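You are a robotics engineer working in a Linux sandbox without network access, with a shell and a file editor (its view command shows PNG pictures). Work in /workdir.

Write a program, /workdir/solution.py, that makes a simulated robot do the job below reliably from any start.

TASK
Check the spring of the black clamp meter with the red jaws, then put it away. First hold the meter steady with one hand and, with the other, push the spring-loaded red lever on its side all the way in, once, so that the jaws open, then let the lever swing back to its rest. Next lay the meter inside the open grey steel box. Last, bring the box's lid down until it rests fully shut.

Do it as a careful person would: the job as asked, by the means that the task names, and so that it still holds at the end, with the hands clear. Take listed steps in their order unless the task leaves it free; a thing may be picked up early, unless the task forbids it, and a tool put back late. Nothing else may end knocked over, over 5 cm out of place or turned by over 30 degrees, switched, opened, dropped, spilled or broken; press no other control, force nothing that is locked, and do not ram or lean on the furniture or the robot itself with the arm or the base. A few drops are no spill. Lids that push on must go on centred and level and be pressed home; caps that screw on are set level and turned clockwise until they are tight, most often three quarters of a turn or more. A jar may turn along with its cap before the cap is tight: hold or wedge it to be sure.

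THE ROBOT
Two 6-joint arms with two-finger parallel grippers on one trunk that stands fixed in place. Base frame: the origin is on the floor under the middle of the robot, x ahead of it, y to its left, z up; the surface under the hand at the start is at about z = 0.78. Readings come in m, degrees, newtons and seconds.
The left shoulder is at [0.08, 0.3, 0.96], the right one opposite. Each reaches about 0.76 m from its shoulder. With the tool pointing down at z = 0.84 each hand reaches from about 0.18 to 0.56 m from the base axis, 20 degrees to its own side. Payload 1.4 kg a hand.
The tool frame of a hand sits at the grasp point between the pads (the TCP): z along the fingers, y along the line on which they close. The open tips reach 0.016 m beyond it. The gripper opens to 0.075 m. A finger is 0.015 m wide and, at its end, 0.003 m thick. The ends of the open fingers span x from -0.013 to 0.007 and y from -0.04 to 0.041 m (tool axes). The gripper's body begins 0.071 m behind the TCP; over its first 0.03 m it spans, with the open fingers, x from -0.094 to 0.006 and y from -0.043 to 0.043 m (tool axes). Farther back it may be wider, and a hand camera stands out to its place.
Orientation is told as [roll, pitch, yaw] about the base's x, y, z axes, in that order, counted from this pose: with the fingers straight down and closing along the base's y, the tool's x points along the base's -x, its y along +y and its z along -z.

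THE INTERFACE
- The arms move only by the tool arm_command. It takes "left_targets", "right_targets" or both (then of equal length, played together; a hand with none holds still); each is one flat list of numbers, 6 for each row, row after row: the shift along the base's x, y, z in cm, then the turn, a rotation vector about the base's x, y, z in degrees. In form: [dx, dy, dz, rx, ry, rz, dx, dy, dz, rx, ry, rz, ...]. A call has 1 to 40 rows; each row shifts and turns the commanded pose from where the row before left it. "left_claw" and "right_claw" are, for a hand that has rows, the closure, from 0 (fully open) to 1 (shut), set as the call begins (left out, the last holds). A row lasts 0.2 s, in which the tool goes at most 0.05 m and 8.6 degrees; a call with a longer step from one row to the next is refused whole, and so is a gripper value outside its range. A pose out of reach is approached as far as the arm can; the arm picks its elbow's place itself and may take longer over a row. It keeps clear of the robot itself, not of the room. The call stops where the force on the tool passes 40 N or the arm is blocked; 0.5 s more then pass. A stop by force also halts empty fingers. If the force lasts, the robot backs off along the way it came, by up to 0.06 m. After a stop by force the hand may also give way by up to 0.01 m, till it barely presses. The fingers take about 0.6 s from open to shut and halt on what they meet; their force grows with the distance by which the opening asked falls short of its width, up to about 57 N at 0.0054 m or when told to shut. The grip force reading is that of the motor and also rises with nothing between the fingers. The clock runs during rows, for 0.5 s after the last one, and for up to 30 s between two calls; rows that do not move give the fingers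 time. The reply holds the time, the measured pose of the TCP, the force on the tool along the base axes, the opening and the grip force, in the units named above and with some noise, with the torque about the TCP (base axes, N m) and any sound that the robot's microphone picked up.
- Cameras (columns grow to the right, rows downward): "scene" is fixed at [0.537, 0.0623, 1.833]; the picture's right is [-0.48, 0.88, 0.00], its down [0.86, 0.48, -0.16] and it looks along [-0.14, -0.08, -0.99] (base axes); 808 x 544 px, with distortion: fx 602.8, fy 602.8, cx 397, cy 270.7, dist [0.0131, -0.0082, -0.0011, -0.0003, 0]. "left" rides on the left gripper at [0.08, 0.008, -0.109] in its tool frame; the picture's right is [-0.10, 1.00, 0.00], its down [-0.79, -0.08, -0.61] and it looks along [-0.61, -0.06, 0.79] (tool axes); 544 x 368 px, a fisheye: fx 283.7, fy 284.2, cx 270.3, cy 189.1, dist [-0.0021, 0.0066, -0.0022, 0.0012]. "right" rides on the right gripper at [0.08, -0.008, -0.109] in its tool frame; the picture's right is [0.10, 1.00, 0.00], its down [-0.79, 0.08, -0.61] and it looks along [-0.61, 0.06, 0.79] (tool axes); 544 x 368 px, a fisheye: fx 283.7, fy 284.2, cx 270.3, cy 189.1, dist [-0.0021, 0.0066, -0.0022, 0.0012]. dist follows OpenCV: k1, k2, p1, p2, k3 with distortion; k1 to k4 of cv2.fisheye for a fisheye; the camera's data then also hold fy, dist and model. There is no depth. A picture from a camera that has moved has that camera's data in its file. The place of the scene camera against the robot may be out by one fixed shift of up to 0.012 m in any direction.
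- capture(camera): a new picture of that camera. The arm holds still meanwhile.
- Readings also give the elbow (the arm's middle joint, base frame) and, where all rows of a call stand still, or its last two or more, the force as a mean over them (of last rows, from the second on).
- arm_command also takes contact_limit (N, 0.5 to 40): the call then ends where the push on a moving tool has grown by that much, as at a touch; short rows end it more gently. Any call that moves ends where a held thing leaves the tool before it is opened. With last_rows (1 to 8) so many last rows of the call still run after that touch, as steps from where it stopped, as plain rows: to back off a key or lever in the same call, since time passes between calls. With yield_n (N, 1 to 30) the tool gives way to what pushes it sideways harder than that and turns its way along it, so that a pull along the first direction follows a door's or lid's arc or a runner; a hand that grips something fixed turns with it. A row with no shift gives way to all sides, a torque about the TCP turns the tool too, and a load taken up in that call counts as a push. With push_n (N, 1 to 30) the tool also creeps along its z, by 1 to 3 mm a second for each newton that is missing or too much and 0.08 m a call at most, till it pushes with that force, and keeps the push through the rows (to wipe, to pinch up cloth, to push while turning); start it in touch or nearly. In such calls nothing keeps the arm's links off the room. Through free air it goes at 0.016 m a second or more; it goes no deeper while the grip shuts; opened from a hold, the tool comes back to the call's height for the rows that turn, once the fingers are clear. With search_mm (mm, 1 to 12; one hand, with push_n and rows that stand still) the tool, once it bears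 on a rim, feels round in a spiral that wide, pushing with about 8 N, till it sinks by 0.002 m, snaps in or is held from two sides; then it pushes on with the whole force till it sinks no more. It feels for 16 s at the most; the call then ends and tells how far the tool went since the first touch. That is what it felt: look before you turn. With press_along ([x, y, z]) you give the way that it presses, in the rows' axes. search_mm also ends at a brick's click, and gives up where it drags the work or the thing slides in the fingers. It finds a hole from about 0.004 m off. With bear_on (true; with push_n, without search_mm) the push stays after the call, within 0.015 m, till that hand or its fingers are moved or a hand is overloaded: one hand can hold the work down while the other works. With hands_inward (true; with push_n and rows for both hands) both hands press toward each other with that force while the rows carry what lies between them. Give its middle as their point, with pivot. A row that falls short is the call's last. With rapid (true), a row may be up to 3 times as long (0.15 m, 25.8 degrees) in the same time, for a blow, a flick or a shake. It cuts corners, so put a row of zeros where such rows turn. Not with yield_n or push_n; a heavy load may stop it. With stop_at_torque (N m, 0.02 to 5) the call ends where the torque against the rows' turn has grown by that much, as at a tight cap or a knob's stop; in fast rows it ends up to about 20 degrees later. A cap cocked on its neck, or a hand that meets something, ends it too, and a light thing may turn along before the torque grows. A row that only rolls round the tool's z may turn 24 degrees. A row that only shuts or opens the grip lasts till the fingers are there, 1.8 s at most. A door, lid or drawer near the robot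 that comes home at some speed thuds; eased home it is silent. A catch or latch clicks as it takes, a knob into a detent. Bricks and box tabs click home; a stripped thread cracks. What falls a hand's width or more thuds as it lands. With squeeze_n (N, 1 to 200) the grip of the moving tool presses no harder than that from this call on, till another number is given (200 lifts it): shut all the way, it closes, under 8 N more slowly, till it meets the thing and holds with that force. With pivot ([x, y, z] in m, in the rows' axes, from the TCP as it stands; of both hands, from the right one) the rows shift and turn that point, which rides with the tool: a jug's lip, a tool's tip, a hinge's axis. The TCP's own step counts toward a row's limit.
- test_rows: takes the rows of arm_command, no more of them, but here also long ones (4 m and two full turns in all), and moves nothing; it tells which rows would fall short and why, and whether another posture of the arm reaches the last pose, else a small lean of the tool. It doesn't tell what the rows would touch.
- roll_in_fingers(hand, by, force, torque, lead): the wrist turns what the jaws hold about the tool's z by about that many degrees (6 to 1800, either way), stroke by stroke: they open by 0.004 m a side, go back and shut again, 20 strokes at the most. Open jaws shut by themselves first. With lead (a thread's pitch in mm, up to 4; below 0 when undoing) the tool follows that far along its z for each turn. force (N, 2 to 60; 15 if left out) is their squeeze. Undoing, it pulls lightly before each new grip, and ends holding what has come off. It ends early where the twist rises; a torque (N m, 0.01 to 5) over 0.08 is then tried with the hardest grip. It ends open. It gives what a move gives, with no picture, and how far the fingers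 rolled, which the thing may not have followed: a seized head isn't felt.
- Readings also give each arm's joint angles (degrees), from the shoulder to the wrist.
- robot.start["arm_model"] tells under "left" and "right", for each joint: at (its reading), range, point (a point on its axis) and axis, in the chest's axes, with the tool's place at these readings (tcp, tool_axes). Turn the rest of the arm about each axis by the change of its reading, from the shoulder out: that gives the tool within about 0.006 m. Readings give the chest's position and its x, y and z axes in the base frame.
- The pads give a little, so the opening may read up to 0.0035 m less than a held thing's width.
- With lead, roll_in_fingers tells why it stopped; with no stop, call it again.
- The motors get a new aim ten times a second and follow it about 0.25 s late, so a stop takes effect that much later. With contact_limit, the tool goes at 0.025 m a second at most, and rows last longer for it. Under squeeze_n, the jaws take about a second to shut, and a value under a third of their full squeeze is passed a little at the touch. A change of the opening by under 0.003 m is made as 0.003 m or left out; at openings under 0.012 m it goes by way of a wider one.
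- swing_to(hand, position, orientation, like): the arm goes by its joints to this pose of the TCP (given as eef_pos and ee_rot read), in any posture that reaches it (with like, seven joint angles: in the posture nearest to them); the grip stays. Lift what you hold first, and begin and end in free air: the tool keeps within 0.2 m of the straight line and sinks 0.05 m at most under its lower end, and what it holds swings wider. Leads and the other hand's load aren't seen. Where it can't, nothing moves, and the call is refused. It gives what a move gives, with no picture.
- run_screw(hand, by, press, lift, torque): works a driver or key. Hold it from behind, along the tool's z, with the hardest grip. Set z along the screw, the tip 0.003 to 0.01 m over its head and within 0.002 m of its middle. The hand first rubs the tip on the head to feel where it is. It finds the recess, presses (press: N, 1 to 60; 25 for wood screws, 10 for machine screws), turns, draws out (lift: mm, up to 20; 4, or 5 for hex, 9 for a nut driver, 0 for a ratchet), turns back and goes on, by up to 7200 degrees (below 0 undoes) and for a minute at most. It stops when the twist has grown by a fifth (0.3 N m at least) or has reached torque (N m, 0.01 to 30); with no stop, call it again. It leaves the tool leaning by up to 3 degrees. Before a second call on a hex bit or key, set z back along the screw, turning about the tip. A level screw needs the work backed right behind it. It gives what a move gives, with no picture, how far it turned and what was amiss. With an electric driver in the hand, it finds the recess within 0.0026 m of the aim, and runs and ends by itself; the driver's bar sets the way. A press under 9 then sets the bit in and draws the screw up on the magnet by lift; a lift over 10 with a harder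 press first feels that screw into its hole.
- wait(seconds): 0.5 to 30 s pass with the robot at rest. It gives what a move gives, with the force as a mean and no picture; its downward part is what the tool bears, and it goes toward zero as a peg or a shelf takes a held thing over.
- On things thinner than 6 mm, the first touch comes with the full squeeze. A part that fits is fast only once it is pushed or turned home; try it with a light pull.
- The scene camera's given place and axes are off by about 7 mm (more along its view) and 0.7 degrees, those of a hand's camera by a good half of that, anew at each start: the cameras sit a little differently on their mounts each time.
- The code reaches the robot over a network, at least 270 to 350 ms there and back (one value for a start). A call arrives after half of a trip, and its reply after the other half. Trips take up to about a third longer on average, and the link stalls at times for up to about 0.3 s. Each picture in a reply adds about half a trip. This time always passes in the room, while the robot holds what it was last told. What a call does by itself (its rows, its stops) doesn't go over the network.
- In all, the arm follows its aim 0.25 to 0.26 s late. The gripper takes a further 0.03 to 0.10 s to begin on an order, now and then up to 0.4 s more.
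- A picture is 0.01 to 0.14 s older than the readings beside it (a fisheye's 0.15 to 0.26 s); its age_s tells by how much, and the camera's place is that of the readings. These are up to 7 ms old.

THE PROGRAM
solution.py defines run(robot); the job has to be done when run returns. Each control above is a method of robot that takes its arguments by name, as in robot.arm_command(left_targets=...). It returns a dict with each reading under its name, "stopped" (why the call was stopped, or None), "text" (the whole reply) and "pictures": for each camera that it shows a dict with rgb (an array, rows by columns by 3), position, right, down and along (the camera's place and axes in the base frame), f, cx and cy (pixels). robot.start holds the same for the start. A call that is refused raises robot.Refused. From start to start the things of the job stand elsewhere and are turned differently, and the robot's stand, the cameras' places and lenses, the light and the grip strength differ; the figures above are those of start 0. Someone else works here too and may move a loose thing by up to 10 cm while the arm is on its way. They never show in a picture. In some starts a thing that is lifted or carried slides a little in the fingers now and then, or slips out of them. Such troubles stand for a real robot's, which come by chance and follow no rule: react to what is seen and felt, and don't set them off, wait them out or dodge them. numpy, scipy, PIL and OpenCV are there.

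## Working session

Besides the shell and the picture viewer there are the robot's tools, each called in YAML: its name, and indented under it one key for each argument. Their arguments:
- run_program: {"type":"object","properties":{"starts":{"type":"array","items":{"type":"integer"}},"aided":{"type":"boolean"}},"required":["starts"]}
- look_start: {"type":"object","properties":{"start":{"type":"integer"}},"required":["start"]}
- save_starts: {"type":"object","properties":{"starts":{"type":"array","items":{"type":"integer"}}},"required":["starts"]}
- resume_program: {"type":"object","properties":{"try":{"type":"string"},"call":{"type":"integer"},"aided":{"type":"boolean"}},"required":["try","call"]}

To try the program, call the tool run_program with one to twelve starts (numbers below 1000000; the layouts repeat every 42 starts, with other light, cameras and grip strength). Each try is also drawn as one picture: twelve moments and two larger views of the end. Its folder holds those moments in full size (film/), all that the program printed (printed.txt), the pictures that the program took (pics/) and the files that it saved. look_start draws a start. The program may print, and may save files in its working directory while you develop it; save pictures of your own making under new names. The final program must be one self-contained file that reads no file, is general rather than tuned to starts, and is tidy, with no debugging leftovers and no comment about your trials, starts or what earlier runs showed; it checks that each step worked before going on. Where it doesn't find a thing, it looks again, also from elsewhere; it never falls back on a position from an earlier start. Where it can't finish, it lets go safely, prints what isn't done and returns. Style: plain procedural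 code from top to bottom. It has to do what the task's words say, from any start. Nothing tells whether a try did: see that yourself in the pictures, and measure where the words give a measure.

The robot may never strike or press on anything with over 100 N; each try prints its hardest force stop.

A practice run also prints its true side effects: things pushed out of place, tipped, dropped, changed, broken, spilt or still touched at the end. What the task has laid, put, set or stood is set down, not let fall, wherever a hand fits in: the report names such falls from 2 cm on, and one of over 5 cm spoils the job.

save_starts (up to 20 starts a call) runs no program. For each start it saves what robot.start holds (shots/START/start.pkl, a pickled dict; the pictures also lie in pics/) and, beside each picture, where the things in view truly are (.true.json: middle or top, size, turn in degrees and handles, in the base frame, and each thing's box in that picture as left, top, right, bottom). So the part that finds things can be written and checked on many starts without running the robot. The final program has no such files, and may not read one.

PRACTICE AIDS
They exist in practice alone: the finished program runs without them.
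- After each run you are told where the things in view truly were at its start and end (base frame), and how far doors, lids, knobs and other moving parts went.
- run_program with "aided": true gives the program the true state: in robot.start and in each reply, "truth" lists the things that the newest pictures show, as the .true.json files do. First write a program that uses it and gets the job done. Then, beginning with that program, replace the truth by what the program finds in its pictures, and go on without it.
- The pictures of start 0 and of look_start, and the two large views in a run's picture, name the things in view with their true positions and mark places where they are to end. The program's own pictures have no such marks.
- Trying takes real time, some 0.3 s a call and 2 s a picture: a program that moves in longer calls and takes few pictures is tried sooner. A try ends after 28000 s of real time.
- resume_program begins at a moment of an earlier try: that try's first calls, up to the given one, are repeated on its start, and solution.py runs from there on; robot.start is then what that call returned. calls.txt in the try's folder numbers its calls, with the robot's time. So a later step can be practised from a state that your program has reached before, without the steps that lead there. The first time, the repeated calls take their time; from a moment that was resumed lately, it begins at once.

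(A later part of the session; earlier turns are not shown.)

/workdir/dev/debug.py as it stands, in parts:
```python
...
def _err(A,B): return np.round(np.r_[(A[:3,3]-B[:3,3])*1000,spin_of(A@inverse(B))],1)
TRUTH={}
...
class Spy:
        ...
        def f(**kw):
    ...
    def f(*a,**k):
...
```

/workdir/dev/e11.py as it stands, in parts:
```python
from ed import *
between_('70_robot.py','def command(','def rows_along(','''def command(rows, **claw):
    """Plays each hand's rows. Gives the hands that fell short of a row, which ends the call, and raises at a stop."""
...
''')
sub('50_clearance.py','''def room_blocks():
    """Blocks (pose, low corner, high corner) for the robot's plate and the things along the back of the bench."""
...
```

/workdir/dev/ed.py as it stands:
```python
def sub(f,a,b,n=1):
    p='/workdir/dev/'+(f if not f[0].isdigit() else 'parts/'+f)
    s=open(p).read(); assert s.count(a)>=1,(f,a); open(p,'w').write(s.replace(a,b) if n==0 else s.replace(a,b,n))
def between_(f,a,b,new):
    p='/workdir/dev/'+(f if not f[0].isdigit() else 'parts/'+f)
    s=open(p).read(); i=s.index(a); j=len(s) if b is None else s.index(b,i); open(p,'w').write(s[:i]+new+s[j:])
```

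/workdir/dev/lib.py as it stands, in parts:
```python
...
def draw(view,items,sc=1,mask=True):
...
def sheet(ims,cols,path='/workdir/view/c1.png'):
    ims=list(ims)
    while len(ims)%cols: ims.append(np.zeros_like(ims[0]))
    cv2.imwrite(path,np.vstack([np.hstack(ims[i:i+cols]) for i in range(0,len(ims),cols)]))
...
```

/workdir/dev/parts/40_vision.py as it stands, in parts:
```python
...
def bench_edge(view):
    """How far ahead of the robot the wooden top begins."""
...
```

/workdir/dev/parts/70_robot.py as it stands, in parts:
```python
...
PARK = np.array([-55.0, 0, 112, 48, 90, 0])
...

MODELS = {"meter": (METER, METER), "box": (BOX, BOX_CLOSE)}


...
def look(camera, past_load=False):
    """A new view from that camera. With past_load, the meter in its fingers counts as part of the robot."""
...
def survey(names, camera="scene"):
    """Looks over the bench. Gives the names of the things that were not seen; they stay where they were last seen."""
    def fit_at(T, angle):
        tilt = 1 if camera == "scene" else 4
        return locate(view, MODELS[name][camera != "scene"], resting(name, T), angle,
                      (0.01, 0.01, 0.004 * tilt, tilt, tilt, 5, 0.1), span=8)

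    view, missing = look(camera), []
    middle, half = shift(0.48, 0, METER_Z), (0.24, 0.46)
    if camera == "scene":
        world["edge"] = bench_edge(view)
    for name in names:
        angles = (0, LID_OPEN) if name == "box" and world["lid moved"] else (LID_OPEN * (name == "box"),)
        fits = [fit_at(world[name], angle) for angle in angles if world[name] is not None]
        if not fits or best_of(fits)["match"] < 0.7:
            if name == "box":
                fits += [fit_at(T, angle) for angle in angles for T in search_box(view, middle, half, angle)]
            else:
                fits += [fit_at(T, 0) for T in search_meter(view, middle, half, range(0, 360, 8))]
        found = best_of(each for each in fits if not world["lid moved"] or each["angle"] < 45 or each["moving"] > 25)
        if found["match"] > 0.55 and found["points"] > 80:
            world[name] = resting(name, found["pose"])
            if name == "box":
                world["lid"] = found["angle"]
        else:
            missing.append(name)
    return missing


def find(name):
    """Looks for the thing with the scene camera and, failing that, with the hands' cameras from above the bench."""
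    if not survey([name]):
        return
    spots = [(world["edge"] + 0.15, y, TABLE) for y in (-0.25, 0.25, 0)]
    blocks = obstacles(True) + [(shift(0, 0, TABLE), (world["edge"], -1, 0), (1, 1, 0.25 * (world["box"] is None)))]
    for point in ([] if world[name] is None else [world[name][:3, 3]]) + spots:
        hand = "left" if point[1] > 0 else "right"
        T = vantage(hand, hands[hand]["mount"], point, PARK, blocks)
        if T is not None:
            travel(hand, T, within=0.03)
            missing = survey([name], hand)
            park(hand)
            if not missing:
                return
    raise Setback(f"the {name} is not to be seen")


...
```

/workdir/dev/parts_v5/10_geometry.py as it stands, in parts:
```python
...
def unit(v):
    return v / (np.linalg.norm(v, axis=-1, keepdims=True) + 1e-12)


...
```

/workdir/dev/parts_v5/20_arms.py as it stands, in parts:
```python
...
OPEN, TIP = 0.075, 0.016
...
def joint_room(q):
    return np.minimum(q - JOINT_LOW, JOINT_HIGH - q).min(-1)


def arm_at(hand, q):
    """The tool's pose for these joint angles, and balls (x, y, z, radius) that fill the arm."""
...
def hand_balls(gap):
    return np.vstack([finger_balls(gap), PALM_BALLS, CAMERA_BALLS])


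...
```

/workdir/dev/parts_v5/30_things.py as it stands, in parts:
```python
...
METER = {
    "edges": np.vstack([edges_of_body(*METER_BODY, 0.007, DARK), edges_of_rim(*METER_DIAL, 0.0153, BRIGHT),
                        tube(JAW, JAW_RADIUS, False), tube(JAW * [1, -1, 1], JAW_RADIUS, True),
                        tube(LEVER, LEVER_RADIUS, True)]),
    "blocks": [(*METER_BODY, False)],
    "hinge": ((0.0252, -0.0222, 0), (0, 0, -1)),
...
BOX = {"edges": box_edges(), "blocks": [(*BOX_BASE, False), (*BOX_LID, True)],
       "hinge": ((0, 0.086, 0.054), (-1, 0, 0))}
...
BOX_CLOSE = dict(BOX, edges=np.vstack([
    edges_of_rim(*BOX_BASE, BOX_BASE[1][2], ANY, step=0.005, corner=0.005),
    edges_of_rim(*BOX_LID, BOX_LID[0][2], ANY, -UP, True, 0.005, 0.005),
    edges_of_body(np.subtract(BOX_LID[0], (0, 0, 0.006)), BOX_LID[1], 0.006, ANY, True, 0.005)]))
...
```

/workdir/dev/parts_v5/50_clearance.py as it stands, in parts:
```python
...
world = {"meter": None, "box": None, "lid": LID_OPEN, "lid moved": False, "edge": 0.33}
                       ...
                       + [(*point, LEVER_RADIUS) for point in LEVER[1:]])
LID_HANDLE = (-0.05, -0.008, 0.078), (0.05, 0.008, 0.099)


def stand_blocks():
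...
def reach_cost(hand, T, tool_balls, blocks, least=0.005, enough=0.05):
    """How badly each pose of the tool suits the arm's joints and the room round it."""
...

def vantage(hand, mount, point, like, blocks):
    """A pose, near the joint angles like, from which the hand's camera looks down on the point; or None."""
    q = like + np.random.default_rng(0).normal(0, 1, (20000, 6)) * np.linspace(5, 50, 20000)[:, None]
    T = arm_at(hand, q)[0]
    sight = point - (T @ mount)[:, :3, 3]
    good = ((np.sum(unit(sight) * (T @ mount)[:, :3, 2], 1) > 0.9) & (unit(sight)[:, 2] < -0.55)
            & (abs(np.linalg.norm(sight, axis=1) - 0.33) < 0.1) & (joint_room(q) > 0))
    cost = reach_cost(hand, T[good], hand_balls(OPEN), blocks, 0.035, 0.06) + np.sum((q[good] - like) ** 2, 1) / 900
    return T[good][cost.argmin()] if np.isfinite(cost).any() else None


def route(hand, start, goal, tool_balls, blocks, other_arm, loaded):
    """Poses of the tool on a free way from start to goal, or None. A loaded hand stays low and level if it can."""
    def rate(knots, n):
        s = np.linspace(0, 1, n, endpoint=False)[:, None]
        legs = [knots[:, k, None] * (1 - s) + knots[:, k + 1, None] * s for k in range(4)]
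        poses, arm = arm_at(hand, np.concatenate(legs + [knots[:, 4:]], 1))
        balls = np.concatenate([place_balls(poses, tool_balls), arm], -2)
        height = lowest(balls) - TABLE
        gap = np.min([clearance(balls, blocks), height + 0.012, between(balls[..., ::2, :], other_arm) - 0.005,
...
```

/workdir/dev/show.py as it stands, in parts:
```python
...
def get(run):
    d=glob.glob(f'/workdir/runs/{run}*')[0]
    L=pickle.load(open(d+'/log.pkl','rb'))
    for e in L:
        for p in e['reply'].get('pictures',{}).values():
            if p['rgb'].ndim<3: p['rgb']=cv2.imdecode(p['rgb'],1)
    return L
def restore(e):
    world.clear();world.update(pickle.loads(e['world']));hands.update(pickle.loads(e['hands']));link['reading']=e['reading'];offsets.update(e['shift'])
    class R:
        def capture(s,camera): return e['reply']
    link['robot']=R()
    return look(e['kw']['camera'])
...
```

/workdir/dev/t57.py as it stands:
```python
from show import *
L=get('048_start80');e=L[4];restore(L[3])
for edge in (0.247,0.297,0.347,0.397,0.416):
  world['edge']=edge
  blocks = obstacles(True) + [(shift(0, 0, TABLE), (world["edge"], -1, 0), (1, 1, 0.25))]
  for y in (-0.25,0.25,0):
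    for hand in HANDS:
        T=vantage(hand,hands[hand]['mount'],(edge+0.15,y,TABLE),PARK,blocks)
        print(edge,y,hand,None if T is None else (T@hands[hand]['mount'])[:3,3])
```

```bash
cd /workdir/dev; cat > e1.py <<'E'
from ed import *
sub('70_robot.py','''        if found["match"] > 0.55 and found["points"] > 80:''','''        if found["match"] > (0.45 if (name, camera) == ("box", "scene") else 0.55) and found["points"] > 80:''')
between_('50_clearance.py','def vantage(','def route(','''def vantage(hand, mount, point, blocks):
    """A pose from which the hand's camera looks down on the point; or None."""
    off = np.random.default_rng(0).normal(0, 1, (40000, 6))
    q = LOOKOUT + off * [40, 25, 25, 40, 25, 25]
    T = arm_at(hand, q)[0]
    sight = point - (T @ mount)[:, :3, 3]
    distance, centred = np.linalg.norm(sight, axis=1), np.sum(unit(sight) * (T @ mount)[:, :3, 2], 1)
    good = (centred > 0.9) & (unit(sight)[:, 2] < -0.55) & (abs(distance - 0.38) < 0.13) & (joint_room(q) > 0)
    cost = (reach_cost(hand, T[good], hand_balls(OPEN), blocks, 0.035, 0.06) + 0.2 * np.sum(off[good] ** 2, 1)
            + (10 * distance - 20 * centred)[good])
    return T[good][cost.argmin()] if np.isfinite(cost).any() else None


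''')
sub('50_clearance.py','''LID_HANDLE = (-0.05, -0.008, 0.078), (0.05, 0.008, 0.099)
''','''LID_HANDLE = (-0.05, -0.008, 0.078), (0.05, 0.008, 0.099)
LOOKOUT = np.array([0.0, 0, 110, -10, 90, 0])
''')
sub('70_robot.py','point, PARK, blocks)','point, blocks)')
E
python e1.py; sed -i 's/,PARK,blocks/,blocks/' t57.py; python build.py; cat lib.py | head -30; python t57.py
```

```text
import glob,os,pickle,json,warnings,time
warnings.simplefilter('ignore')
for f in sorted(glob.glob('/workdir/dev/parts/*.py')): exec(compile(open(f).read(),f,'exec'))
np.set_printoptions(precision=4,suppress=True,linewidth=170)
STARTS=sorted(int(d) for d in os.listdir('/workdir/shots') if os.path.exists(f'/workdir/shots/{d}/start.pkl'))
def load(s):
    st=pickle.load(open(f'/workdir/shots/{s}/start.pkl','rb'))
    T=json.load(open(f'/workdir/shots/{s}/pics/000_scene.true.json'))['things']
    return (st,)+true_poses(T)
def true_poses(T):
    m=[t for t in T if t['name']=='clamp meter'];b=[t for t in T if t['name']=='cash box' and 'centre' in t]
    return (shift(*m[0]['centre'])@spin(0,0,m[0]['yaw']) if m else None),(shift(*b[0]['centre'][:2],TABLE)@spin(0,0,b[0]['yaw']) if b else None)
def d_tool(r,h): return pose(Rotation.from_euler('xyz',r[h+'_ee_rot'],degrees=True).as_matrix(),r[h+'_eef_pos'])@DOWN
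def d_cam(p): return pose(Rotation.from_matrix(np.array([p['right'],p['down'],p['along']]).T).as_matrix(),p['position'])
def d_view(r,pic,cam,cov=True):
    B=[]
    for h in SIDE:
        q=np.delete(r[h+'_joint angles'],2);g=r[h+'_finger_gap']
        if h==cam:
            if cov: B.append(place_balls(d_tool(r,h),np.vstack([finger_balls(g),PALM_BALLS]))+[0,0,0,0.004])
        else: B.append(body_balls(h,q,hand_balls(g))+[0,0,0,0.012])
    return make_view(pic,d_cam(pic),np.vstack(B))
def draw(view,items,sc=1,mask=True):
    im=view['rgb'][:,:,::-1].copy()
    if mask: im[view['reach']<FAR]=im[view['reach']<FAR]*0.7+np.array([60,0,0])
    im=cv2.resize(im,None,fx=sc,fy=sc,interpolation=cv2.INTER_CUBIC)
    for model,T,a,col in items:
        p,mv,c,n,_=outline(view,model,T,a)
        for u,v in project(view,place(inverse(view['camera'])@T,posed(model,p,mv,a))):
            cv2.circle(im,(int((u+.5)*sc*8-4),int((v+.5)*sc*8-4)),8,col,-1,cv2.LINE_AA,3)
0.247 -0.25 left None
0.247 -0.25 right None
0.247 0.25 left None
0.247 0.25 right None
0.247 0 left [0.0712 0.1339 1.1298]
0.247 0 right [ 0.0788 -0.1301  1.1303]
0.297 -0.25 left None
0.297 -0.25 right [ 0.0696 -0.3103  1.0766]
0.297 0.25 left [0.0616 0.3078 1.0779]
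0.297 0.25 right None
0.297 0 left [0.1223 0.2266 1.0671]
0.297 0 right [ 0.1279 -0.2202  1.0674]
0.347 -0.25 left None
0.347 -0.25 right [ 0.1307 -0.2399  1.078 ]
0.347 0.25 left [0.1228 0.2371 1.0794]
0.347 0.25 right None
0.347 0 left [0.1769 0.2193 1.0595]
0.347 0 right [ 0.1803 -0.2117  1.0585]
0.397 -0.25 left None
0.397 -0.25 right [ 0.185  -0.2906  1.0707]
0.397 0.25 left [0.177  0.2881 1.0714]
0.397 0.25 right None
0.397 0 left [0.1579 0.1554 1.0595]
0.397 0 right [ 0.1658 -0.1522  1.0601]
0.416 -0.25 left None
0.416 -0.25 right [ 0.1794 -0.2597  1.0416]
0.416 0.25 left [0.177  0.2881 1.0714]
0.416 0.25 right [ 0.2898 -0.0652  1.0579]
0.416 0 left [0.1828 0.0933 1.041 ]
0.416 0 right [ 0.1907 -0.0903  1.0418]
```

```bash
cd /workdir/dev; cat build.py; ls exp*; cat > exp20.py <<'E'

_survey0=survey
def survey(names,camera="scene"):
    if camera=="scene":
        world["edge"]=bench_edge(look("scene"))
        return list(names)
    return _survey0(names,camera)
def next_move():
    for name in ("box","meter"):
        try: find(name)
        except Setback as e: print(e)
        if world[name] is not None: print(name,_err(world[name],TRUTH[name]))
    return False
E
python build.py exp20.py debug.py
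```

```text
"""build.py [RUN:CALL] [extra files]: RUN:CALL embeds the program's state as it was before the next call"""
import glob,sys,pickle,base64
src=''.join(open(f).read() for f in sorted(glob.glob('/workdir/dev/parts/*.py')))
for f in sys.argv[1:]:
    if ':' in f:
        run,n=f.split(':');L=pickle.load(open(glob.glob(f'/workdir/runs/{run}*')[0]+'/log.pkl','rb'))
        e=[e for e in L if e['n']==int(n)+1][0]
        b=base64.b64encode(pickle.dumps((pickle.loads(e['world']),pickle.loads(e['hands']),e['shift'],e.get('done',{}),e['reading'] and {k:v for k,v in e['reading'].items() if k not in('pictures','truth','arm_model')}))).decode()
        src+=f'\nimport pickle,base64\ndef restore_state(robot):\n    w,h,s,d,r=pickle.loads(base64.b64decode({b!r}));world.update(w);done.update(d)\n    for k in h: hands[k].update(h[k])\n    link.update(robot=robot,reading=r);offsets.update(s)\n'
    else: src+='\n'+open('/workdir/dev/'+f).read()
open('/workdir/solution.py','w').write(src.rstrip()+'\n')
compile(src,'solution.py','exec')
exp1.py
exp10.py
exp11.py
exp12.py
exp13.py
exp14.py
exp15.py
exp15a.py
exp16.py
exp16a.py
exp2.py
exp3.py
exp4.py
exp5.py
exp6.py
exp7.py
exp8.py
exp9.py
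expcommon.py
```

run_program:
  starts: [80,0,3,7,12,20]
  aided: true

```text
start 80: the program ran to its end; ended at 32 s after 11 calls; force stops 0; side effects: none; picture: runs/055_start80/film.png
truly, at the start (base frame, m): clamp meter middle [0.468, -0.286, 0.795], turned -84.0 degrees; clamp meter jaw lever middle [0.446, -0.334, 0.795], turned to -0.0 degrees (shut 0.0, open 24.0); cash box top [0.53, -0.002, 0.784], turned -179.0 degrees; cash box lid middle [0.532, -0.132, 0.914], turned to 105.0 degrees (shut 0.0, open 105.0); cash box middle [0.53, -0.002, 0.806], turned -179.0 degrees; bit case latch middle [0.692, -0.461, 0.825], turned to -0.0 degrees (shut 0.0, open 100.0); inner red case latch middle [0.741, 0.376, 0.864], turned to 0.0 degrees (shut 0.0, open 110.0); bit case lid middle [0.814, -0.447, 0.835], turned to -0.0 degrees (shut 0.0, open 100.0)
truly, at the end (base frame, m): clamp meter middle [0.526, -0.234, 0.795], turned -94.0 degrees; clamp meter jaw lever middle [0.496, -0.278, 0.795], turned to -0.0 degrees (shut 0.0, open 24.0); cash box top [0.53, -0.002, 0.784], turned -179.0 degrees; cash box lid middle [0.532, -0.132, 0.914], turned to 105.0 degrees (shut 0.0, open 105.0)
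truly, parts that move: clamp meter jaw lever turns from 0 (shut) to 24 (open) degrees: -0 at the start, -0 to -0 on the way, -0 at the end; cash box lid turns from 0 (shut) to 105 (open) degrees: 105 at the start, 105 to 105 on the way, 105 at the end; bit case latch turns from 0 (shut) to 100 (open) degrees: -0 at the start, -0 to -0 on the way, -0 at the end; inner red case latch turns from 0 (shut) to 110 (open) degrees: 0 at the start, 0 to 0 on the way, 0 at the end; bit case lid turns from 0 (shut) to 100 (open) degrees: -0 at the start, -0 to -0 on the way, -0 at the end
box [23.3 26.9  0.   0.   0.   3.8]
meter [ 5.3  1.2  0.   0.   0.  -0.2]
Not done: pushing the lever all the way in; seeing the lever swing back; laying the meter in the box; shutting the lid

start 0: the program ran to its end; ended at 43 s after 14 calls; force stops 0; side effects: none; picture: runs/055_start0/film.png
truly, at the start (base frame, m): clamp meter middle [0.496, -0.248, 0.795], turned 83.0 degrees; clamp meter jaw lever middle [0.527, -0.206, 0.795], turned to -0.0 degrees (shut 0.0, open 24.0); cash box top [0.568, 0.152, 0.784], turned 89.0 degrees; cash box lid middle [0.438, 0.155, 0.914], turned to 105.0 degrees (shut 0.0, open 105.0); cash box middle [0.568, 0.152, 0.806], turned 89.0 degrees; bit case latch middle [0.692, -0.411, 0.825], turned to -0.0 degrees (shut 0.0, open 100.0); bit case lid middle [0.814, -0.397, 0.835], turned to -0.0 degrees (shut 0.0, open 100.0); wooden bit case middle [0.81, -0.398, 0.804], turned -83.0 degrees
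truly, at the end (base frame, m): clamp meter middle [0.496, -0.248, 0.795], turned 83.0 degrees; clamp meter jaw lever middle [0.527, -0.206, 0.795], turned to -0.0 degrees (shut 0.0, open 24.0); cash box top [0.568, 0.152, 0.784], turned 89.0 degrees; cash box lid middle [0.438, 0.155, 0.914], turned to 105.0 degrees (shut 0.0, open 105.0)
truly, parts that move: clamp meter jaw lever turns from 0 (shut) to 24 (open) degrees: -0 at the start, -0 to -0 on the way, -0 at the end; cash box lid turns from 0 (shut) to 105 (open) degrees: 105 at the start, 105 to 105 on the way, 105 at the end; bit case latch turns from 0 (shut) to 100 (open) degrees: -0 at the start, -0 to -0 on the way, -0 at the end; bit case lid turns from 0 (shut) to 100 (open) degrees: -0 at the start, -0 to -0 on the way, -0 at the end
box [ 311.  -347.7    0.    -0.    -0.  -124.6]
meter [ 7.2 -0.2  0.   0.   0.  -1.1]
Not done: pushing the lever all the way in; seeing the lever swing back; laying the meter in the box; shutting the lid

start 3: the program ran to its end; ended at 42 s after 14 calls; force stops 0; side effects: none; picture: runs/055_start3/film.png
truly, at the start (base frame, m): clamp meter middle [0.543, -0.211, 0.795], turned -119.0 degrees; clamp meter jaw lever middle [0.498, -0.238, 0.795], turned to -0.0 degrees (shut 0.0, open 24.0); cash box top [0.533, 0.058, 0.784], turned -50.0 degrees; cash box lid middle [0.632, 0.142, 0.914], turned to 105.0 degrees (shut 0.0, open 105.0); cash box middle [0.533, 0.058, 0.806], turned -50.0 degrees; bit case latch middle [0.742, -0.411, 0.825], turned to -0.0 degrees (shut 0.0, open 100.0); inner red case latch middle [0.791, 0.426, 0.864], turned to 0.0 degrees (shut 0.0, open 110.0)
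truly, at the end (base frame, m): clamp meter middle [0.543, -0.211, 0.795], turned -119.0 degrees; clamp meter jaw lever middle [0.498, -0.238, 0.795], turned to -0.0 degrees (shut 0.0, open 24.0); cash box top [0.533, 0.058, 0.784], turned -50.0 degrees; cash box lid middle [0.632, 0.142, 0.914], turned to 105.0 degrees (shut 0.0, open 105.0)
truly, parts that move: clamp meter jaw lever turns from 0 (shut) to 24 (open) degrees: -0 at the start, -0 to -0 on the way, -0 at the end; cash box lid turns from 0 (shut) to 105 (open) degrees: 105 at the start, 105 to 105 on the way, 105 at the end; bit case latch turns from 0 (shut) to 100 (open) degrees: -0 at the start, -0 to -0 on the way, -0 at the end; inner red case latch turns from 0 (shut) to 110 (open) degrees: 0 at the start, 0 to 0 on the way, 0 at the end; bit case lid turns from 0 (shut) to 100 (open) degrees: -0 at the start, -0 to -0 on the way, -0 at the end
box [-9.7 -2.7  0.   0.   0.   0.7]
meter [ 6.   5.4  0.   0.   0.  -1.7]
Not done: pushing the lever all the way in; seeing the lever swing back; laying the meter in the box; shutting the lid

start 7: the program ran to its end; ended at 31 s after 11 calls; force stops 0; side effects: none; picture: runs/055_start7/film.png
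truly, at the start (base frame, m): clamp meter middle [0.453, -0.177, 0.795], turned -176.0 degrees; clamp meter jaw lever middle [0.406, -0.154, 0.795], turned to -0.0 degrees (shut 0.0, open 24.0); cash box top [0.534, 0.022, 0.784], turned -69.0 degrees; cash box lid middle [0.656, 0.068, 0.914], turned to 105.0 degrees (shut 0.0, open 105.0); bit case latch middle [0.642, -0.461, 0.825], turned to -0.0 degrees (shut 0.0, open 100.0); inner red case latch middle [0.691, 0.376, 0.864], turned to 0.0 degrees (shut 0.0, open 110.0); cash box middle [0.534, 0.022, 0.806], turned -69.0 degrees; bit case lid middle [0.764, -0.447, 0.835], turned to -0.0 degrees (shut 0.0, open 100.0); wooden bit case middle [0.76, -0.448, 0.804], turned -83.0 degrees; grinding point middle [0.813, -0.33, 0.813], turned -84.0 degrees; grinding point middle [0.815, -0.348, 0.813], turned -83.0 degrees; grinding point middle [0.818, -0.366, 0.813], turned -83.0 degrees; grinding point middle [0.82, -0.384, 0.813], turned -83.0 degrees; grinding point middle [0.824, -0.421, 0.813], turned -83.0 degrees; outer red case latch middle [0.686, 0.635, 0.864], turned to 0.0 degrees (shut 0.0, open 110.0); grinding point middle [0.826, -0.439, 0.813], turned -83.0 degrees
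truly, at the end (base frame, m): clamp meter middle [0.453, -0.177, 0.795], turned -176.0 degrees; clamp meter jaw lever middle [0.406, -0.154, 0.795], turned to -0.0 degrees (shut 0.0, open 24.0); cash box top [0.534, 0.022, 0.784], turned -69.0 degrees; cash box lid middle [0.656, 0.068, 0.914], turned to 105.0 degrees (shut 0.0, open 105.0); bit case latch middle [0.642, -0.461, 0.825], turned to -0.0 degrees (shut 0.0, open 100.0)
truly, parts that move: clamp meter jaw lever turns from 0 (shut) to 24 (open) degrees: -0 at the start, -0 to -0 on the way, -0 at the end; cash box lid turns from 0 (shut) to 105 (open) degrees: 105 at the start, 105 to 105 on the way, 105 at the end; bit case latch turns from 0 (shut) to 100 (open) degrees: -0 at the start, -0 to -0 on the way, -0 at the end; inner red case latch turns from 0 (shut) to 110 (open) degrees: 0 at the start, 0 to 0 on the way, 0 at the end; bit case lid turns from 0 (shut) to 100 (open) degrees: -0 at the start, -0 to -0 on the way, -0 at the end; outer red case latch turns from 0 (shut) to 110 (open) degrees: 0 at the start, 0 to 0 on the way, 0 at the end
box [ 31.  -10.6   0.    0.    0.   -4.6]
meter [10.9  2.7  0.   0.   0.  -2.1]
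Not done: pushing the lever all the way in; seeing the lever swing back; laying the meter in the box; shutting the lid

start 12: the program ran to its end; ended at 36 s after 12 calls; force stops 0; side effects: none; picture: runs/055_start12/film.png
truly, at the start (base frame, m): clamp meter middle [0.362, -0.252, 0.795], turned -131.0 degrees; clamp meter jaw lever middle [0.312, -0.27, 0.795], turned to -0.0 degrees (shut 0.0, open 24.0); cash box top [0.397, 0.2, 0.784], turned -88.0 degrees; cash box lid middle [0.527, 0.204, 0.914], turned to 105.0 degrees (shut 0.0, open 105.0); cash box middle [0.397, 0.2, 0.806], turned -88.0 degrees; bit case latch middle [0.642, -0.411, 0.825], turned to -0.0 degrees (shut 0.0, open 100.0); inner red case latch middle [0.691, 0.426, 0.864], turned to 0.0 degrees (shut 0.0, open 110.0); bit case lid middle [0.764, -0.397, 0.835], turned to -0.0 degrees (shut 0.0, open 100.0); wooden bit case middle [0.76, -0.398, 0.804], turned -83.0 degrees; grinding point middle [0.813, -0.28, 0.813], turned -84.0 degrees; grinding point middle [0.815, -0.298, 0.813], turned -83.0 degrees; grinding point middle [0.818, -0.316, 0.813], turned -83.0 degrees; grinding point middle [0.82, -0.334, 0.813], turned -83.0 degrees; grinding point middle [0.824, -0.371, 0.813], turned -83.0 degrees; grinding point middle [0.828, -0.407, 0.813], turned -83.0 degrees
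truly, at the end (base frame, m): clamp meter middle [0.362, -0.252, 0.795], turned -131.0 degrees; clamp meter jaw lever middle [0.312, -0.27, 0.795], turned to -0.0 degrees (shut 0.0, open 24.0); cash box top [0.397, 0.2, 0.784], turned -88.0 degrees; cash box lid middle [0.527, 0.204, 0.914], turned to 105.0 degrees (shut 0.0, open 105.0); cash box middle [0.397, 0.2, 0.806], turned -88.0 degrees
truly, parts that move: clamp meter jaw lever turns from 0 (shut) to 24 (open) degrees: -0 at the start, -0 to -0 on the way, -0 at the end; cash box lid turns from 0 (shut) to 105 (open) degrees: 105 at the start, 105 to 105 on the way, 105 at the end; bit case latch turns from 0 (shut) to 100 (open) degrees: -0 at the start, -0 to -0 on the way, -0 at the end; inner red case latch turns from 0 (shut) to 110 (open) degrees: 0 at the start, 0 to 0 on the way, 0 at the end; bit case lid turns from 0 (shut) to 100 (open) degrees: -0 at the start, -0 to -0 on the way, -0 at the end
box [ 265.3   94.3    0.    -0.    -0.  -174. ]
meter [-1.   6.4  0.   0.   0.  -1.1]
Not done: pushing the lever all the way in; seeing the lever swing back; laying the meter in the box; shutting the lid

start 20: the program ran to its end; ended at 32 s after 11 calls; force stops 0; side effects: none; picture: runs/055_start20/film.png
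truly, at the start (base frame, m): clamp meter middle [0.349, -0.186, 0.795], turned -108.0 degrees; clamp meter jaw lever middle [0.31, -0.221, 0.795], turned to -0.0 degrees (shut 0.0, open 24.0); cash box top [0.471, 0.078, 0.784], turned -174.0 degrees; cash box lid middle [0.485, -0.051, 0.914], turned to 105.0 degrees (shut 0.0, open 105.0); cash box middle [0.471, 0.078, 0.806], turned -174.0 degrees; bit case latch middle [0.642, -0.411, 0.825], turned to -0.0 degrees (shut 0.0, open 100.0); inner red case latch middle [0.691, 0.426, 0.864], turned to 0.0 degrees (shut 0.0, open 110.0); bit case lid middle [0.764, -0.397, 0.835], turned to -0.0 degrees (shut 0.0, open 100.0); wooden bit case middle [0.76, -0.398, 0.804], turned -83.0 degrees; grinding point middle [0.813, -0.28, 0.813], turned -84.0 degrees; grinding point middle [0.815, -0.298, 0.813], turned -83.0 degrees; grinding point middle [0.818, -0.316, 0.813], turned -83.0 degrees; grinding point middle [0.82, -0.334, 0.813], turned -83.0 degrees; grinding point middle [0.824, -0.371, 0.813], turned -83.0 degrees
truly, at the end (base frame, m): clamp meter middle [0.349, -0.186, 0.795], turned -108.0 degrees; clamp meter jaw lever middle [0.31, -0.221, 0.795], turned to -0.0 degrees (shut 0.0, open 24.0); cash box top [0.471, 0.078, 0.784], turned -174.0 degrees; cash box lid middle [0.485, -0.051, 0.914], turned to 105.0 degrees (shut 0.0, open 105.0); bit case latch middle [0.642, -0.411, 0.825], turned to -0.0 degrees (shut 0.0, open 100.0)
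truly, parts that move: clamp meter jaw lever turns from 0 (shut) to 24 (open) degrees: -0 at the start, -0 to -0 on the way, -0 at the end; cash box lid turns from 0 (shut) to 105 (open) degrees: 105 at the start, 105 to 105 on the way, 105 at the end; bit case latch turns from 0 (shut) to 100 (open) degrees: -0 at the start, -0 to -0 on the way, -0 at the end; inner red case latch turns from 0 (shut) to 110 (open) degrees: 0 at the start, 0 to 0 on the way, 0 at the end; bit case lid turns from 0 (shut) to 100 (open) degrees: -0 at the start, -0 to -0 on the way, -0 at the end
box [23.7 17.2  0.   0.   0.  -4.8]
meter [ 2.1  7.6  0.   0.   0.  -1.8]
Not done: pushing the lever all the way in; seeing the lever swing back; laying the meter in the box; shutting the lid
```

```bash
cd /workdir/dev; for s in 0 12 7 80; do cat ../runs/055_start$s/trace.txt; done; python - <<'E'
from show import *
ims=[]
for s in (80,0,3,7,12,20):
    L=get('055_start%d'%s)
    for e in L:
        if e['name']!='capture' or e['kw']['camera']=='scene': continue
        F=[f for f in e.get('fits',[]) if f[0]=='box']
        if not F: continue
        v=restore(e);_,v['camera'],f=max(F,key=lambda f:f[2]['score'])
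        im=draw(v,[(BOX_CLOSE,f['pose'],f['angle'],(0,255,255))],1,False)
        cv2.putText(im,'%d: %d %.2f/%d'%(s,e['n'],f['match'],f['points']),(5,360),0,0.55,(255,255,0),1,cv2.LINE_AA);ims.append(im)
sheet(ims,3)
E
```

```text
1 cap scene lever -0.0 lid 105.0 M (496 -248 795 y83) 0 B (568 152 780 y89) 0
  survey missing ['box', 'meter'] edge 0.352
2 t5 l 17  [238.1 553.5 948.1] F [ 1.7  2.7 -0.3] gap 75.1 
3 t10 r 17  [ 237.3 -554.3  946.4] F [ 2.  -2.1  0.4] gap 75.1 
4 cap scene lever -0.0 lid 105.0 M (496 -248 795 y83) 0 B (568 152 780 y89) 0
  survey missing ['box'] edge 0.352
5 t15 r 15  [ 229.1 -233.6 1005.1] F [ 0.7 -1.5  3.4] gap 75.1 
6 cap right lever -0.0 lid 105.0 M (496 -248 795 y83) 0 B (568 152 780 y89) 0
  fit 6 box 0.44/253 a105.0 mv67 n6
  survey missing ['box'] edge 0.352
7 t21 r 17  [ 239.2 -556.4  945.2] F [0.3 0.8 1.1] gap 75.1 
8 t25 l 15  [ 230.   235.7 1001.2] F [-0.3 -0.1  1.7] gap 75.1 
9 cap left lever -0.0 lid 105.0 M (496 -248 795 y83) 0 B (568 152 780 y89) 0
  fit 9 box 0.81/89 a105.0 mv9 n6
  survey missing [] edge 0.352 (879 -196 780 y-36)
10 t31 l 15  [239.4 553.5 947.8] F [-2.9 -2.4 -0.1] gap 75.1 
11 cap scene lever -0.0 lid 105.0 M (496 -248 795 y83) 0 B (568 152 780 y89) 0
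  survey missing ['meter'] edge 0.352 (879 -196 780 y-36)
12 t36 r 18  [ 404.7 -268.   870.2] F [-3.8 -0.2 -0.3] gap 75.1 
13 cap right lever -0.0 lid 105.0 M (496 -248 795 y83) 0 B (568 152 780 y89) 0
  fit 13 meter 0.94/136 a0.0 mv30 n6
  survey missing [] edge 0.352 (503 -248 795 y82) (879 -196 780 y-36)
14 t43 r 17  [ 240.4 -554.6  946.9] F [ 0.8  0.1 -1.3] gap 75.1 
1 cap scene lever -0.0 lid 105.0 M (362 -252 795 y-131) 0 B (397 200 780 y-88) 0
  survey missing ['box', 'meter'] edge 0.304
2 t5 l 17  [238.3 553.4 947.1] F [5.3 4.4 3.3] gap 75.0 
3 t10 r 17  [ 236.7 -554.   947.1] F [ 3.3 -5.2  1.9] gap 75.0 
4 cap scene lever -0.0 lid 105.0 M (362 -252 795 y-131) 0 B (397 200 780 y-88) 0
  survey missing ['box'] edge 0.304
5 t14 r 13  [ 167.  -310.8  998.5] F [-0.5 -3.   2.6] gap 75.0 
6 cap right lever -0.0 lid 105.0 M (362 -252 795 y-131) 0 B (397 200 780 y-88) 0
  fit 6 box 0.56/169 a105.0 mv70 n6
  survey missing [] edge 0.304 (662 294 780 y98)
7 t20 r 15  [ 236.2 -553.1  942.7] F [-1.3  2.9 -1.2] gap 75.0 
8 cap scene lever -0.0 lid 105.0 M (362 -252 795 y-131) 0 B (397 200 780 y-88) 0
  survey missing ['meter'] edge 0.304 (662 294 780 y98)
9 t26 r 20  [ 346.  -248.5  856.7] F [-5.  -2.2 -1. ] gap 75.0 
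10 cap right lever -0.0 lid 105.0 M (362 -252 795 y-131) 0 B (397 200 780 y-88) 0
  fit 10 meter 0.97/200 a0.0 mv56 n6
  survey missing [] edge 0.304 (361 -246 795 y-132) (662 294 780 y98)
11 t30 r 9  [ 345.5 -248.   957.5] F [-0.6 -0.5 -2.4] gap 75.0 
12 t35 r 18  [ 237.1 -553.4  947.2] F [-1.2  3.5 -0.8] gap 75.0 
1 cap scene lever -0.0 lid 105.0 M (453 -177 795 y-176) 0 B (534 22 780 y-69) 0
  survey missing ['box', 'meter'] edge 0.304
2 t5 l 17  [238.4 553.5 947. ] F [1.9 1.9 0.5] gap 75.1 
3 t10 r 17  [ 237.1 -555.1  946.4] F [ 2.  -3.   1.2] gap 75.1 
4 cap scene lever -0.0 lid 105.0 M (453 -177 795 y-176) 0 B (534 22 780 y-69) 0
  survey missing ['box'] edge 0.304
5 t14 r 13  [ 165.1 -311.5  997.2] F [-1.4 -1.1  1.7] gap 75.1 
6 cap right lever -0.0 lid 105.0 M (453 -177 795 y-176) 0 B (534 22 780 y-69) 0
  fit 6 box 0.77/216 a105.0 mv85 n6
  survey missing [] edge 0.304 (565 11 780 y-74)
7 t19 r 15  [ 240.4 -552.7  944.9] F [-1.   3.9 -2.2] gap 75.1 
8 cap scene lever -0.0 lid 105.0 M (453 -177 795 y-176) 0 B (534 22 780 y-69) 0
  survey missing ['meter'] edge 0.304 (565 11 780 y-74)
9 t25 r 18  [ 368.4 -233.5  879.9] F [-5.7 -2.1 -0.7] gap 75.1 
10 cap right lever -0.0 lid 105.0 M (453 -177 795 y-176) 0 B (534 22 780 y-69) 0
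  fit 10 meter 0.90/157 a-0.0 mv53 n6
  survey missing [] edge 0.304 (464 -174 795 y-178) (565 11 780 y-74)
11 t31 r 17  [ 238.2 -555.2  947.2] F [-1.7  4.3 -2.2] gap 75.1 
1 cap scene lever -0.0 lid 105.0 M (468 -286 795 y-84) 0 B (530 -2 780 y-179) 0
  survey missing ['box', 'meter'] edge 0.360
2 t5 l 17  [237.  553.3 947.3] F [1.8 3.8 3. ] gap 75.0 
3 t10 r 17  [ 237.3 -554.2  947.1] F [ 1.9 -0.8  0.5] gap 75.0 
4 cap scene lever -0.0 lid 105.0 M (468 -286 795 y-84) 0 B (530 -2 780 y-179) 0
  survey missing ['box'] edge 0.360
5 t14 r 15  [ 229.9 -234.  1004.6] F [ 2.5 -3.   3.3] gap 75.0 
6 cap right lever -0.0 lid 105.0 M (468 -286 795 y-84) 0 B (530 -2 780 y-179) 0
  fit 6 box 0.76/129 a105.0 mv18 n6
  survey missing [] edge 0.360 (553 25 780 y-175)
7 t20 r 16  [ 238.  -552.6  943.2] F [-1.4  0.  -0.6] gap 75.0 
8 cap scene lever -0.0 lid 105.0 M (468 -286 795 y-84) 0 B (530 -2 780 y-179) 0
  survey missing ['meter'] edge 0.360 (553 25 780 y-175)
9 t26 r 18  [ 407.4 -269.1  870.9] F [-3.4  0.6 -0.3] gap 75.0 
10 cap right lever -0.0 lid 105.0 M (526 -234 795 y-94) 0 B (530 -2 780 y-179) 0
  fit 10 meter 0.85/170 a-0.0 mv51 n6
  survey missing [] edge 0.360 (531 -233 795 y-94) (553 25 780 y-175)
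11 t32 r 17  [ 240.1 -555.2  948.7] F [ 1.  -1.3  0. ] gap 75.0 
```

View /workdir/view/c1.png

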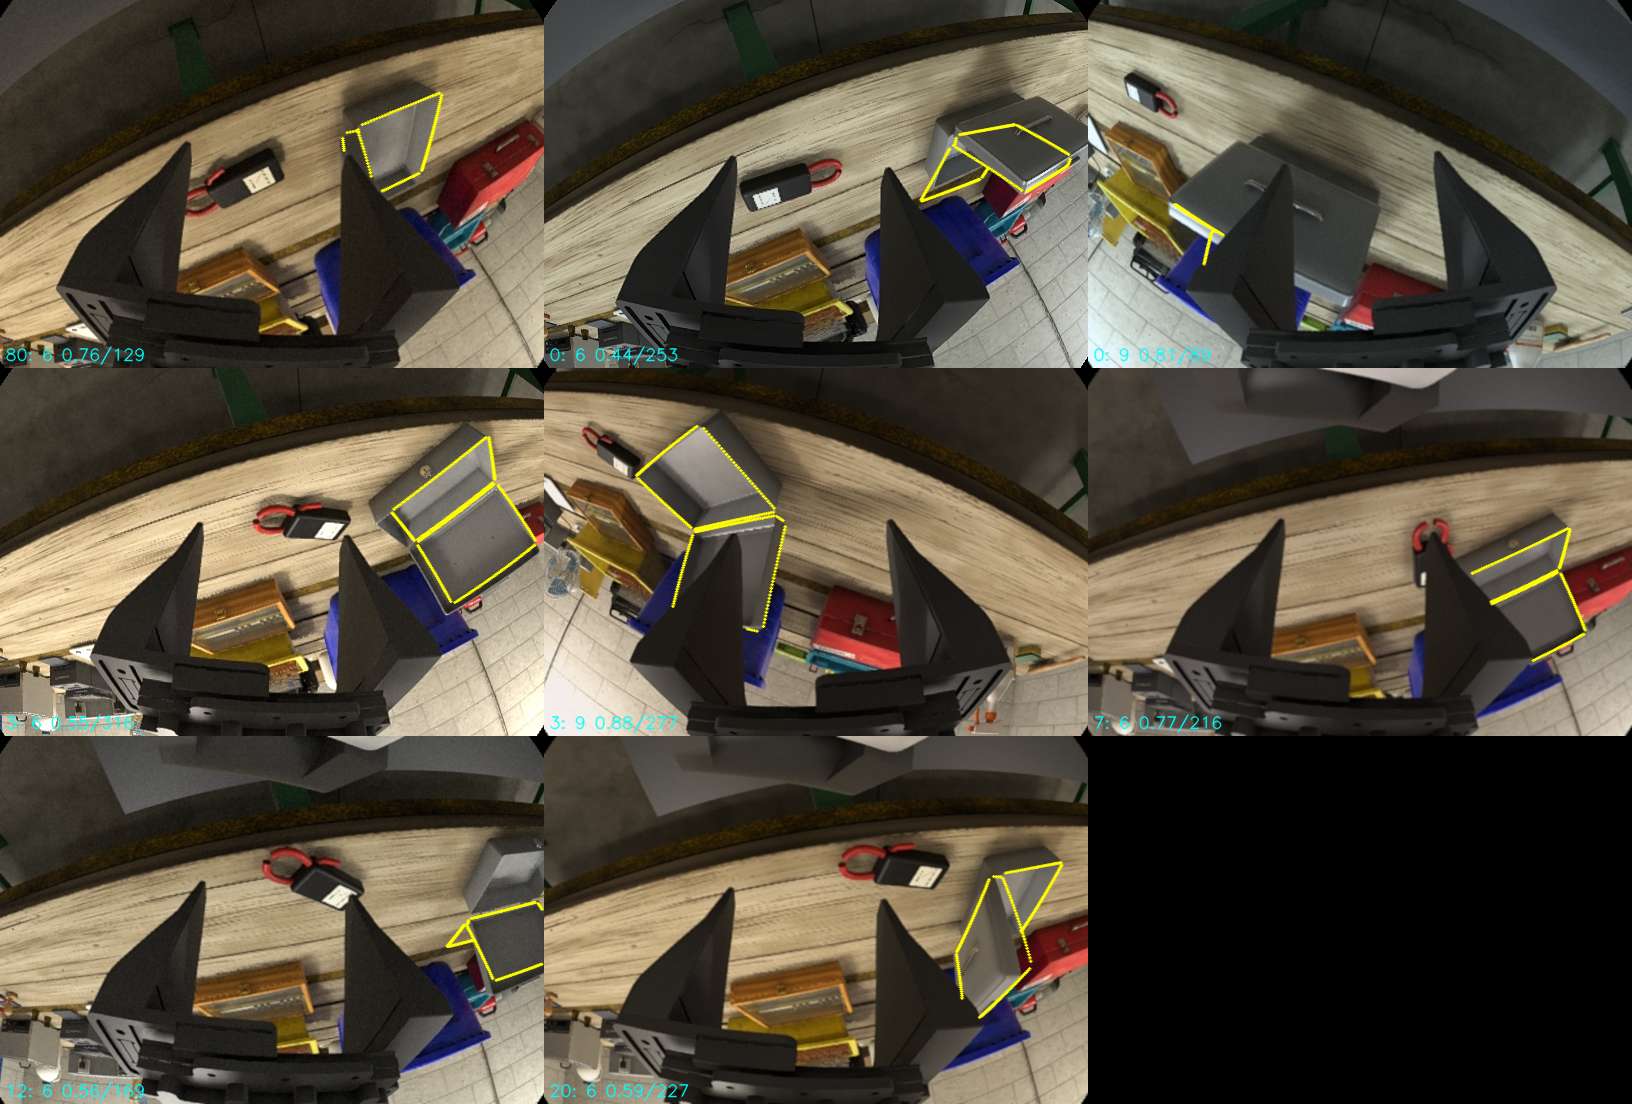

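```bash
cd /workdir/dev; cat > e1.py <<'E'
from ed import *
sub('70_robot.py','''        if found["match"] > (0.45 if (name, camera) == ("box", "scene") else 0.55) and found["points"] > 80:''','''        points, share = ENOUGH[name][camera != "scene"]
        if found["points"] > points and found["match"] > share:''')
sub('70_robot.py','''MODELS = {"meter": (METER, METER), "box": (BOX, BOX_CLOSE)}
''','''# For the scene camera and for a hand's: each thing's model, how many points of it must show and what share must match.
MODELS = {"meter": (METER, METER), "box": (BOX, BOX_CLOSE)}
ENOUGH = {"meter": ((80, 0.55), (80, 0.55)), "box": ((80, 0.45), (190, 0.65))}
''')
E
python e1.py; awk 'length>120' parts/*; python build.py exp20.py debug.py
```

```text
(no output)
```

run_program:
  starts: [80,0,12,20]
  aided: true

```text
start 80: the program ran to its end; ended at 53 s after 17 calls; force stops 0; side effects: none; picture: runs/056_start80/film.png
truly, at the start (base frame, m): clamp meter middle [0.468, -0.286, 0.795], turned -84.0 degrees; clamp meter jaw lever middle [0.446, -0.334, 0.795], turned to -0.0 degrees (shut 0.0, open 24.0); cash box top [0.53, -0.002, 0.784], turned -179.0 degrees; cash box lid middle [0.532, -0.132, 0.914], turned to 105.0 degrees (shut 0.0, open 105.0); cash box middle [0.53, -0.002, 0.806], turned -179.0 degrees; bit case latch middle [0.692, -0.461, 0.825], turned to -0.0 degrees (shut 0.0, open 100.0); inner red case latch middle [0.741, 0.376, 0.864], turned to 0.0 degrees (shut 0.0, open 110.0); bit case lid middle [0.814, -0.447, 0.835], turned to -0.0 degrees (shut 0.0, open 100.0)
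truly, at the end (base frame, m): clamp meter middle [0.468, -0.286, 0.795], turned -84.0 degrees; clamp meter jaw lever middle [0.446, -0.334, 0.795], turned to -0.0 degrees (shut 0.0, open 24.0); cash box top [0.53, -0.002, 0.784], turned -179.0 degrees; cash box lid middle [0.532, -0.132, 0.914], turned to 105.0 degrees (shut 0.0, open 105.0)
truly, parts that move: clamp meter jaw lever turns from 0 (shut) to 24 (open) degrees: -0 at the start, -0 to -0 on the way, -0 at the end; cash box lid turns from 0 (shut) to 105 (open) degrees: 105 at the start, 105 to 105 on the way, 105 at the end; bit case latch turns from 0 (shut) to 100 (open) degrees: -0 at the start, -0 to -0 on the way, -0 at the end; inner red case latch turns from 0 (shut) to 110 (open) degrees: 0 at the start, 0 to 0 on the way, 0 at the end; bit case lid turns from 0 (shut) to 100 (open) degrees: -0 at the start, -0 to -0 on the way, -0 at the end
the box is not to be seen
meter [14.5 -0.6  0.   0.   0.  -1.5]
Not done: pushing the lever all the way in; seeing the lever swing back; laying the meter in the box; shutting the lid

start 0: the program ran to its end; ended at 58 s after 17 calls; force stops 0; side effects: none; picture: runs/056_start0/film.png
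truly, at the start (base frame, m): clamp meter middle [0.496, -0.248, 0.795], turned 83.0 degrees; clamp meter jaw lever middle [0.527, -0.206, 0.795], turned to -0.0 degrees (shut 0.0, open 24.0); cash box top [0.568, 0.152, 0.784], turned 89.0 degrees; cash box lid middle [0.438, 0.155, 0.914], turned to 105.0 degrees (shut 0.0, open 105.0); cash box middle [0.568, 0.152, 0.806], turned 89.0 degrees; bit case latch middle [0.692, -0.411, 0.825], turned to -0.0 degrees (shut 0.0, open 100.0); bit case lid middle [0.814, -0.397, 0.835], turned to -0.0 degrees (shut 0.0, open 100.0); wooden bit case middle [0.81, -0.398, 0.804], turned -83.0 degrees
truly, at the end (base frame, m): clamp meter middle [0.496, -0.248, 0.795], turned 83.0 degrees; clamp meter jaw lever middle [0.527, -0.206, 0.795], turned to -0.0 degrees (shut 0.0, open 24.0); cash box top [0.568, 0.152, 0.784], turned 89.0 degrees; cash box lid middle [0.438, 0.155, 0.914], turned to 105.0 degrees (shut 0.0, open 105.0)
truly, parts that move: clamp meter jaw lever turns from 0 (shut) to 24 (open) degrees: -0 at the start, -0 to -0 on the way, -0 at the end; cash box lid turns from 0 (shut) to 105 (open) degrees: 105 at the start, 105 to 105 on the way, 105 at the end; bit case latch turns from 0 (shut) to 100 (open) degrees: -0 at the start, -0 to -0 on the way, -0 at the end; bit case lid turns from 0 (shut) to 100 (open) degrees: -0 at the start, -0 to -0 on the way, -0 at the end
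the box is not to be seen
meter [ 5.7  0.1  0.   0.   0.  -1.2]
Not done: pushing the lever all the way in; seeing the lever swing back; laying the meter in the box; shutting the lid

start 12: the program ran to its end; ended at 45 s after 15 calls; force stops 0; side effects: none; picture: runs/056_start12/film.png
truly, at the start (base frame, m): clamp meter middle [0.362, -0.252, 0.795], turned -131.0 degrees; clamp meter jaw lever middle [0.312, -0.27, 0.795], turned to -0.0 degrees (shut 0.0, open 24.0); cash box top [0.397, 0.2, 0.784], turned -88.0 degrees; cash box lid middle [0.527, 0.204, 0.914], turned to 105.0 degrees (shut 0.0, open 105.0); cash box middle [0.397, 0.2, 0.806], turned -88.0 degrees; bit case latch middle [0.642, -0.411, 0.825], turned to -0.0 degrees (shut 0.0, open 100.0); inner red case latch middle [0.691, 0.426, 0.864], turned to 0.0 degrees (shut 0.0, open 110.0); bit case lid middle [0.764, -0.397, 0.835], turned to -0.0 degrees (shut 0.0, open 100.0); wooden bit case middle [0.76, -0.398, 0.804], turned -83.0 degrees; grinding point middle [0.813, -0.28, 0.813], turned -84.0 degrees; grinding point middle [0.815, -0.298, 0.813], turned -83.0 degrees; grinding point middle [0.818, -0.316, 0.813], turned -83.0 degrees; grinding point middle [0.82, -0.334, 0.813], turned -83.0 degrees; grinding point middle [0.824, -0.371, 0.813], turned -83.0 degrees; grinding point middle [0.828, -0.407, 0.813], turned -83.0 degrees
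truly, at the end (base frame, m): clamp meter middle [0.362, -0.252, 0.795], turned -131.0 degrees; clamp meter jaw lever middle [0.312, -0.27, 0.795], turned to -0.0 degrees (shut 0.0, open 24.0); cash box top [0.397, 0.2, 0.784], turned -88.0 degrees; cash box lid middle [0.527, 0.204, 0.914], turned to 105.0 degrees (shut 0.0, open 105.0); cash box middle [0.397, 0.2, 0.806], turned -88.0 degrees; bit case latch middle [0.642, -0.411, 0.825], turned to -0.0 degrees (shut 0.0, open 100.0)
truly, parts that move: clamp meter jaw lever turns from 0 (shut) to 24 (open) degrees: -0 at the start, -0 to -0 on the way, -0 at the end; cash box lid turns from 0 (shut) to 105 (open) degrees: 105 at the start, 105 to 105 on the way, 105 at the end; bit case latch turns from 0 (shut) to 100 (open) degrees: -0 at the start, -0 to -0 on the way, -0 at the end; inner red case latch turns from 0 (shut) to 110 (open) degrees: 0 at the start, 0 to 0 on the way, 0 at the end; bit case lid turns from 0 (shut) to 100 (open) degrees: -0 at the start, -0 to -0 on the way, -0 at the end
box [10.7 17.9  0.   0.   0.   0.8]
meter [-0.9  6.2  0.   0.   0.  -1.2]
Not done: pushing the lever all the way in; seeing the lever swing back; laying the meter in the box; shutting the lid

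start 20: the program ran to its end; ended at 56 s after 17 calls; force stops 0; side effects: none; picture: runs/056_start20/film.png
truly, at the start (base frame, m): clamp meter middle [0.349, -0.186, 0.795], turned -108.0 degrees; clamp meter jaw lever middle [0.31, -0.221, 0.795], turned to -0.0 degrees (shut 0.0, open 24.0); cash box top [0.471, 0.078, 0.784], turned -174.0 degrees; cash box lid middle [0.485, -0.051, 0.914], turned to 105.0 degrees (shut 0.0, open 105.0); cash box middle [0.471, 0.078, 0.806], turned -174.0 degrees; bit case latch middle [0.642, -0.411, 0.825], turned to -0.0 degrees (shut 0.0, open 100.0); inner red case latch middle [0.691, 0.426, 0.864], turned to 0.0 degrees (shut 0.0, open 110.0); bit case lid middle [0.764, -0.397, 0.835], turned to -0.0 degrees (shut 0.0, open 100.0); wooden bit case middle [0.76, -0.398, 0.804], turned -83.0 degrees; grinding point middle [0.813, -0.28, 0.813], turned -84.0 degrees; grinding point middle [0.815, -0.298, 0.813], turned -83.0 degrees; grinding point middle [0.818, -0.316, 0.813], turned -83.0 degrees; grinding point middle [0.82, -0.334, 0.813], turned -83.0 degrees; grinding point middle [0.824, -0.371, 0.813], turned -83.0 degrees
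truly, at the end (base frame, m): clamp meter middle [0.349, -0.186, 0.795], turned -108.0 degrees; clamp meter jaw lever middle [0.31, -0.221, 0.795], turned to -0.0 degrees (shut 0.0, open 24.0); cash box top [0.471, 0.078, 0.784], turned -174.0 degrees; cash box lid middle [0.485, -0.051, 0.914], turned to 105.0 degrees (shut 0.0, open 105.0)
truly, parts that move: clamp meter jaw lever turns from 0 (shut) to 24 (open) degrees: -0 at the start, -0 to -0 on the way, -0 at the end; cash box lid turns from 0 (shut) to 105 (open) degrees: 105 at the start, 105 to 105 on the way, 105 at the end; bit case latch turns from 0 (shut) to 100 (open) degrees: -0 at the start, -0 to -0 on the way, -0 at the end; inner red case latch turns from 0 (shut) to 110 (open) degrees: 0 at the start, 0 to 0 on the way, 0 at the end; bit case lid turns from 0 (shut) to 100 (open) degrees: -0 at the start, -0 to -0 on the way, -0 at the end
box [-12.4 -14.3   0.    0.    0.   -1.1]
meter [ 1.8  7.3  0.   0.   0.  -1.9]
Not done: pushing the lever all the way in; seeing the lever swing back; laying the meter in the box; shutting the lid
```

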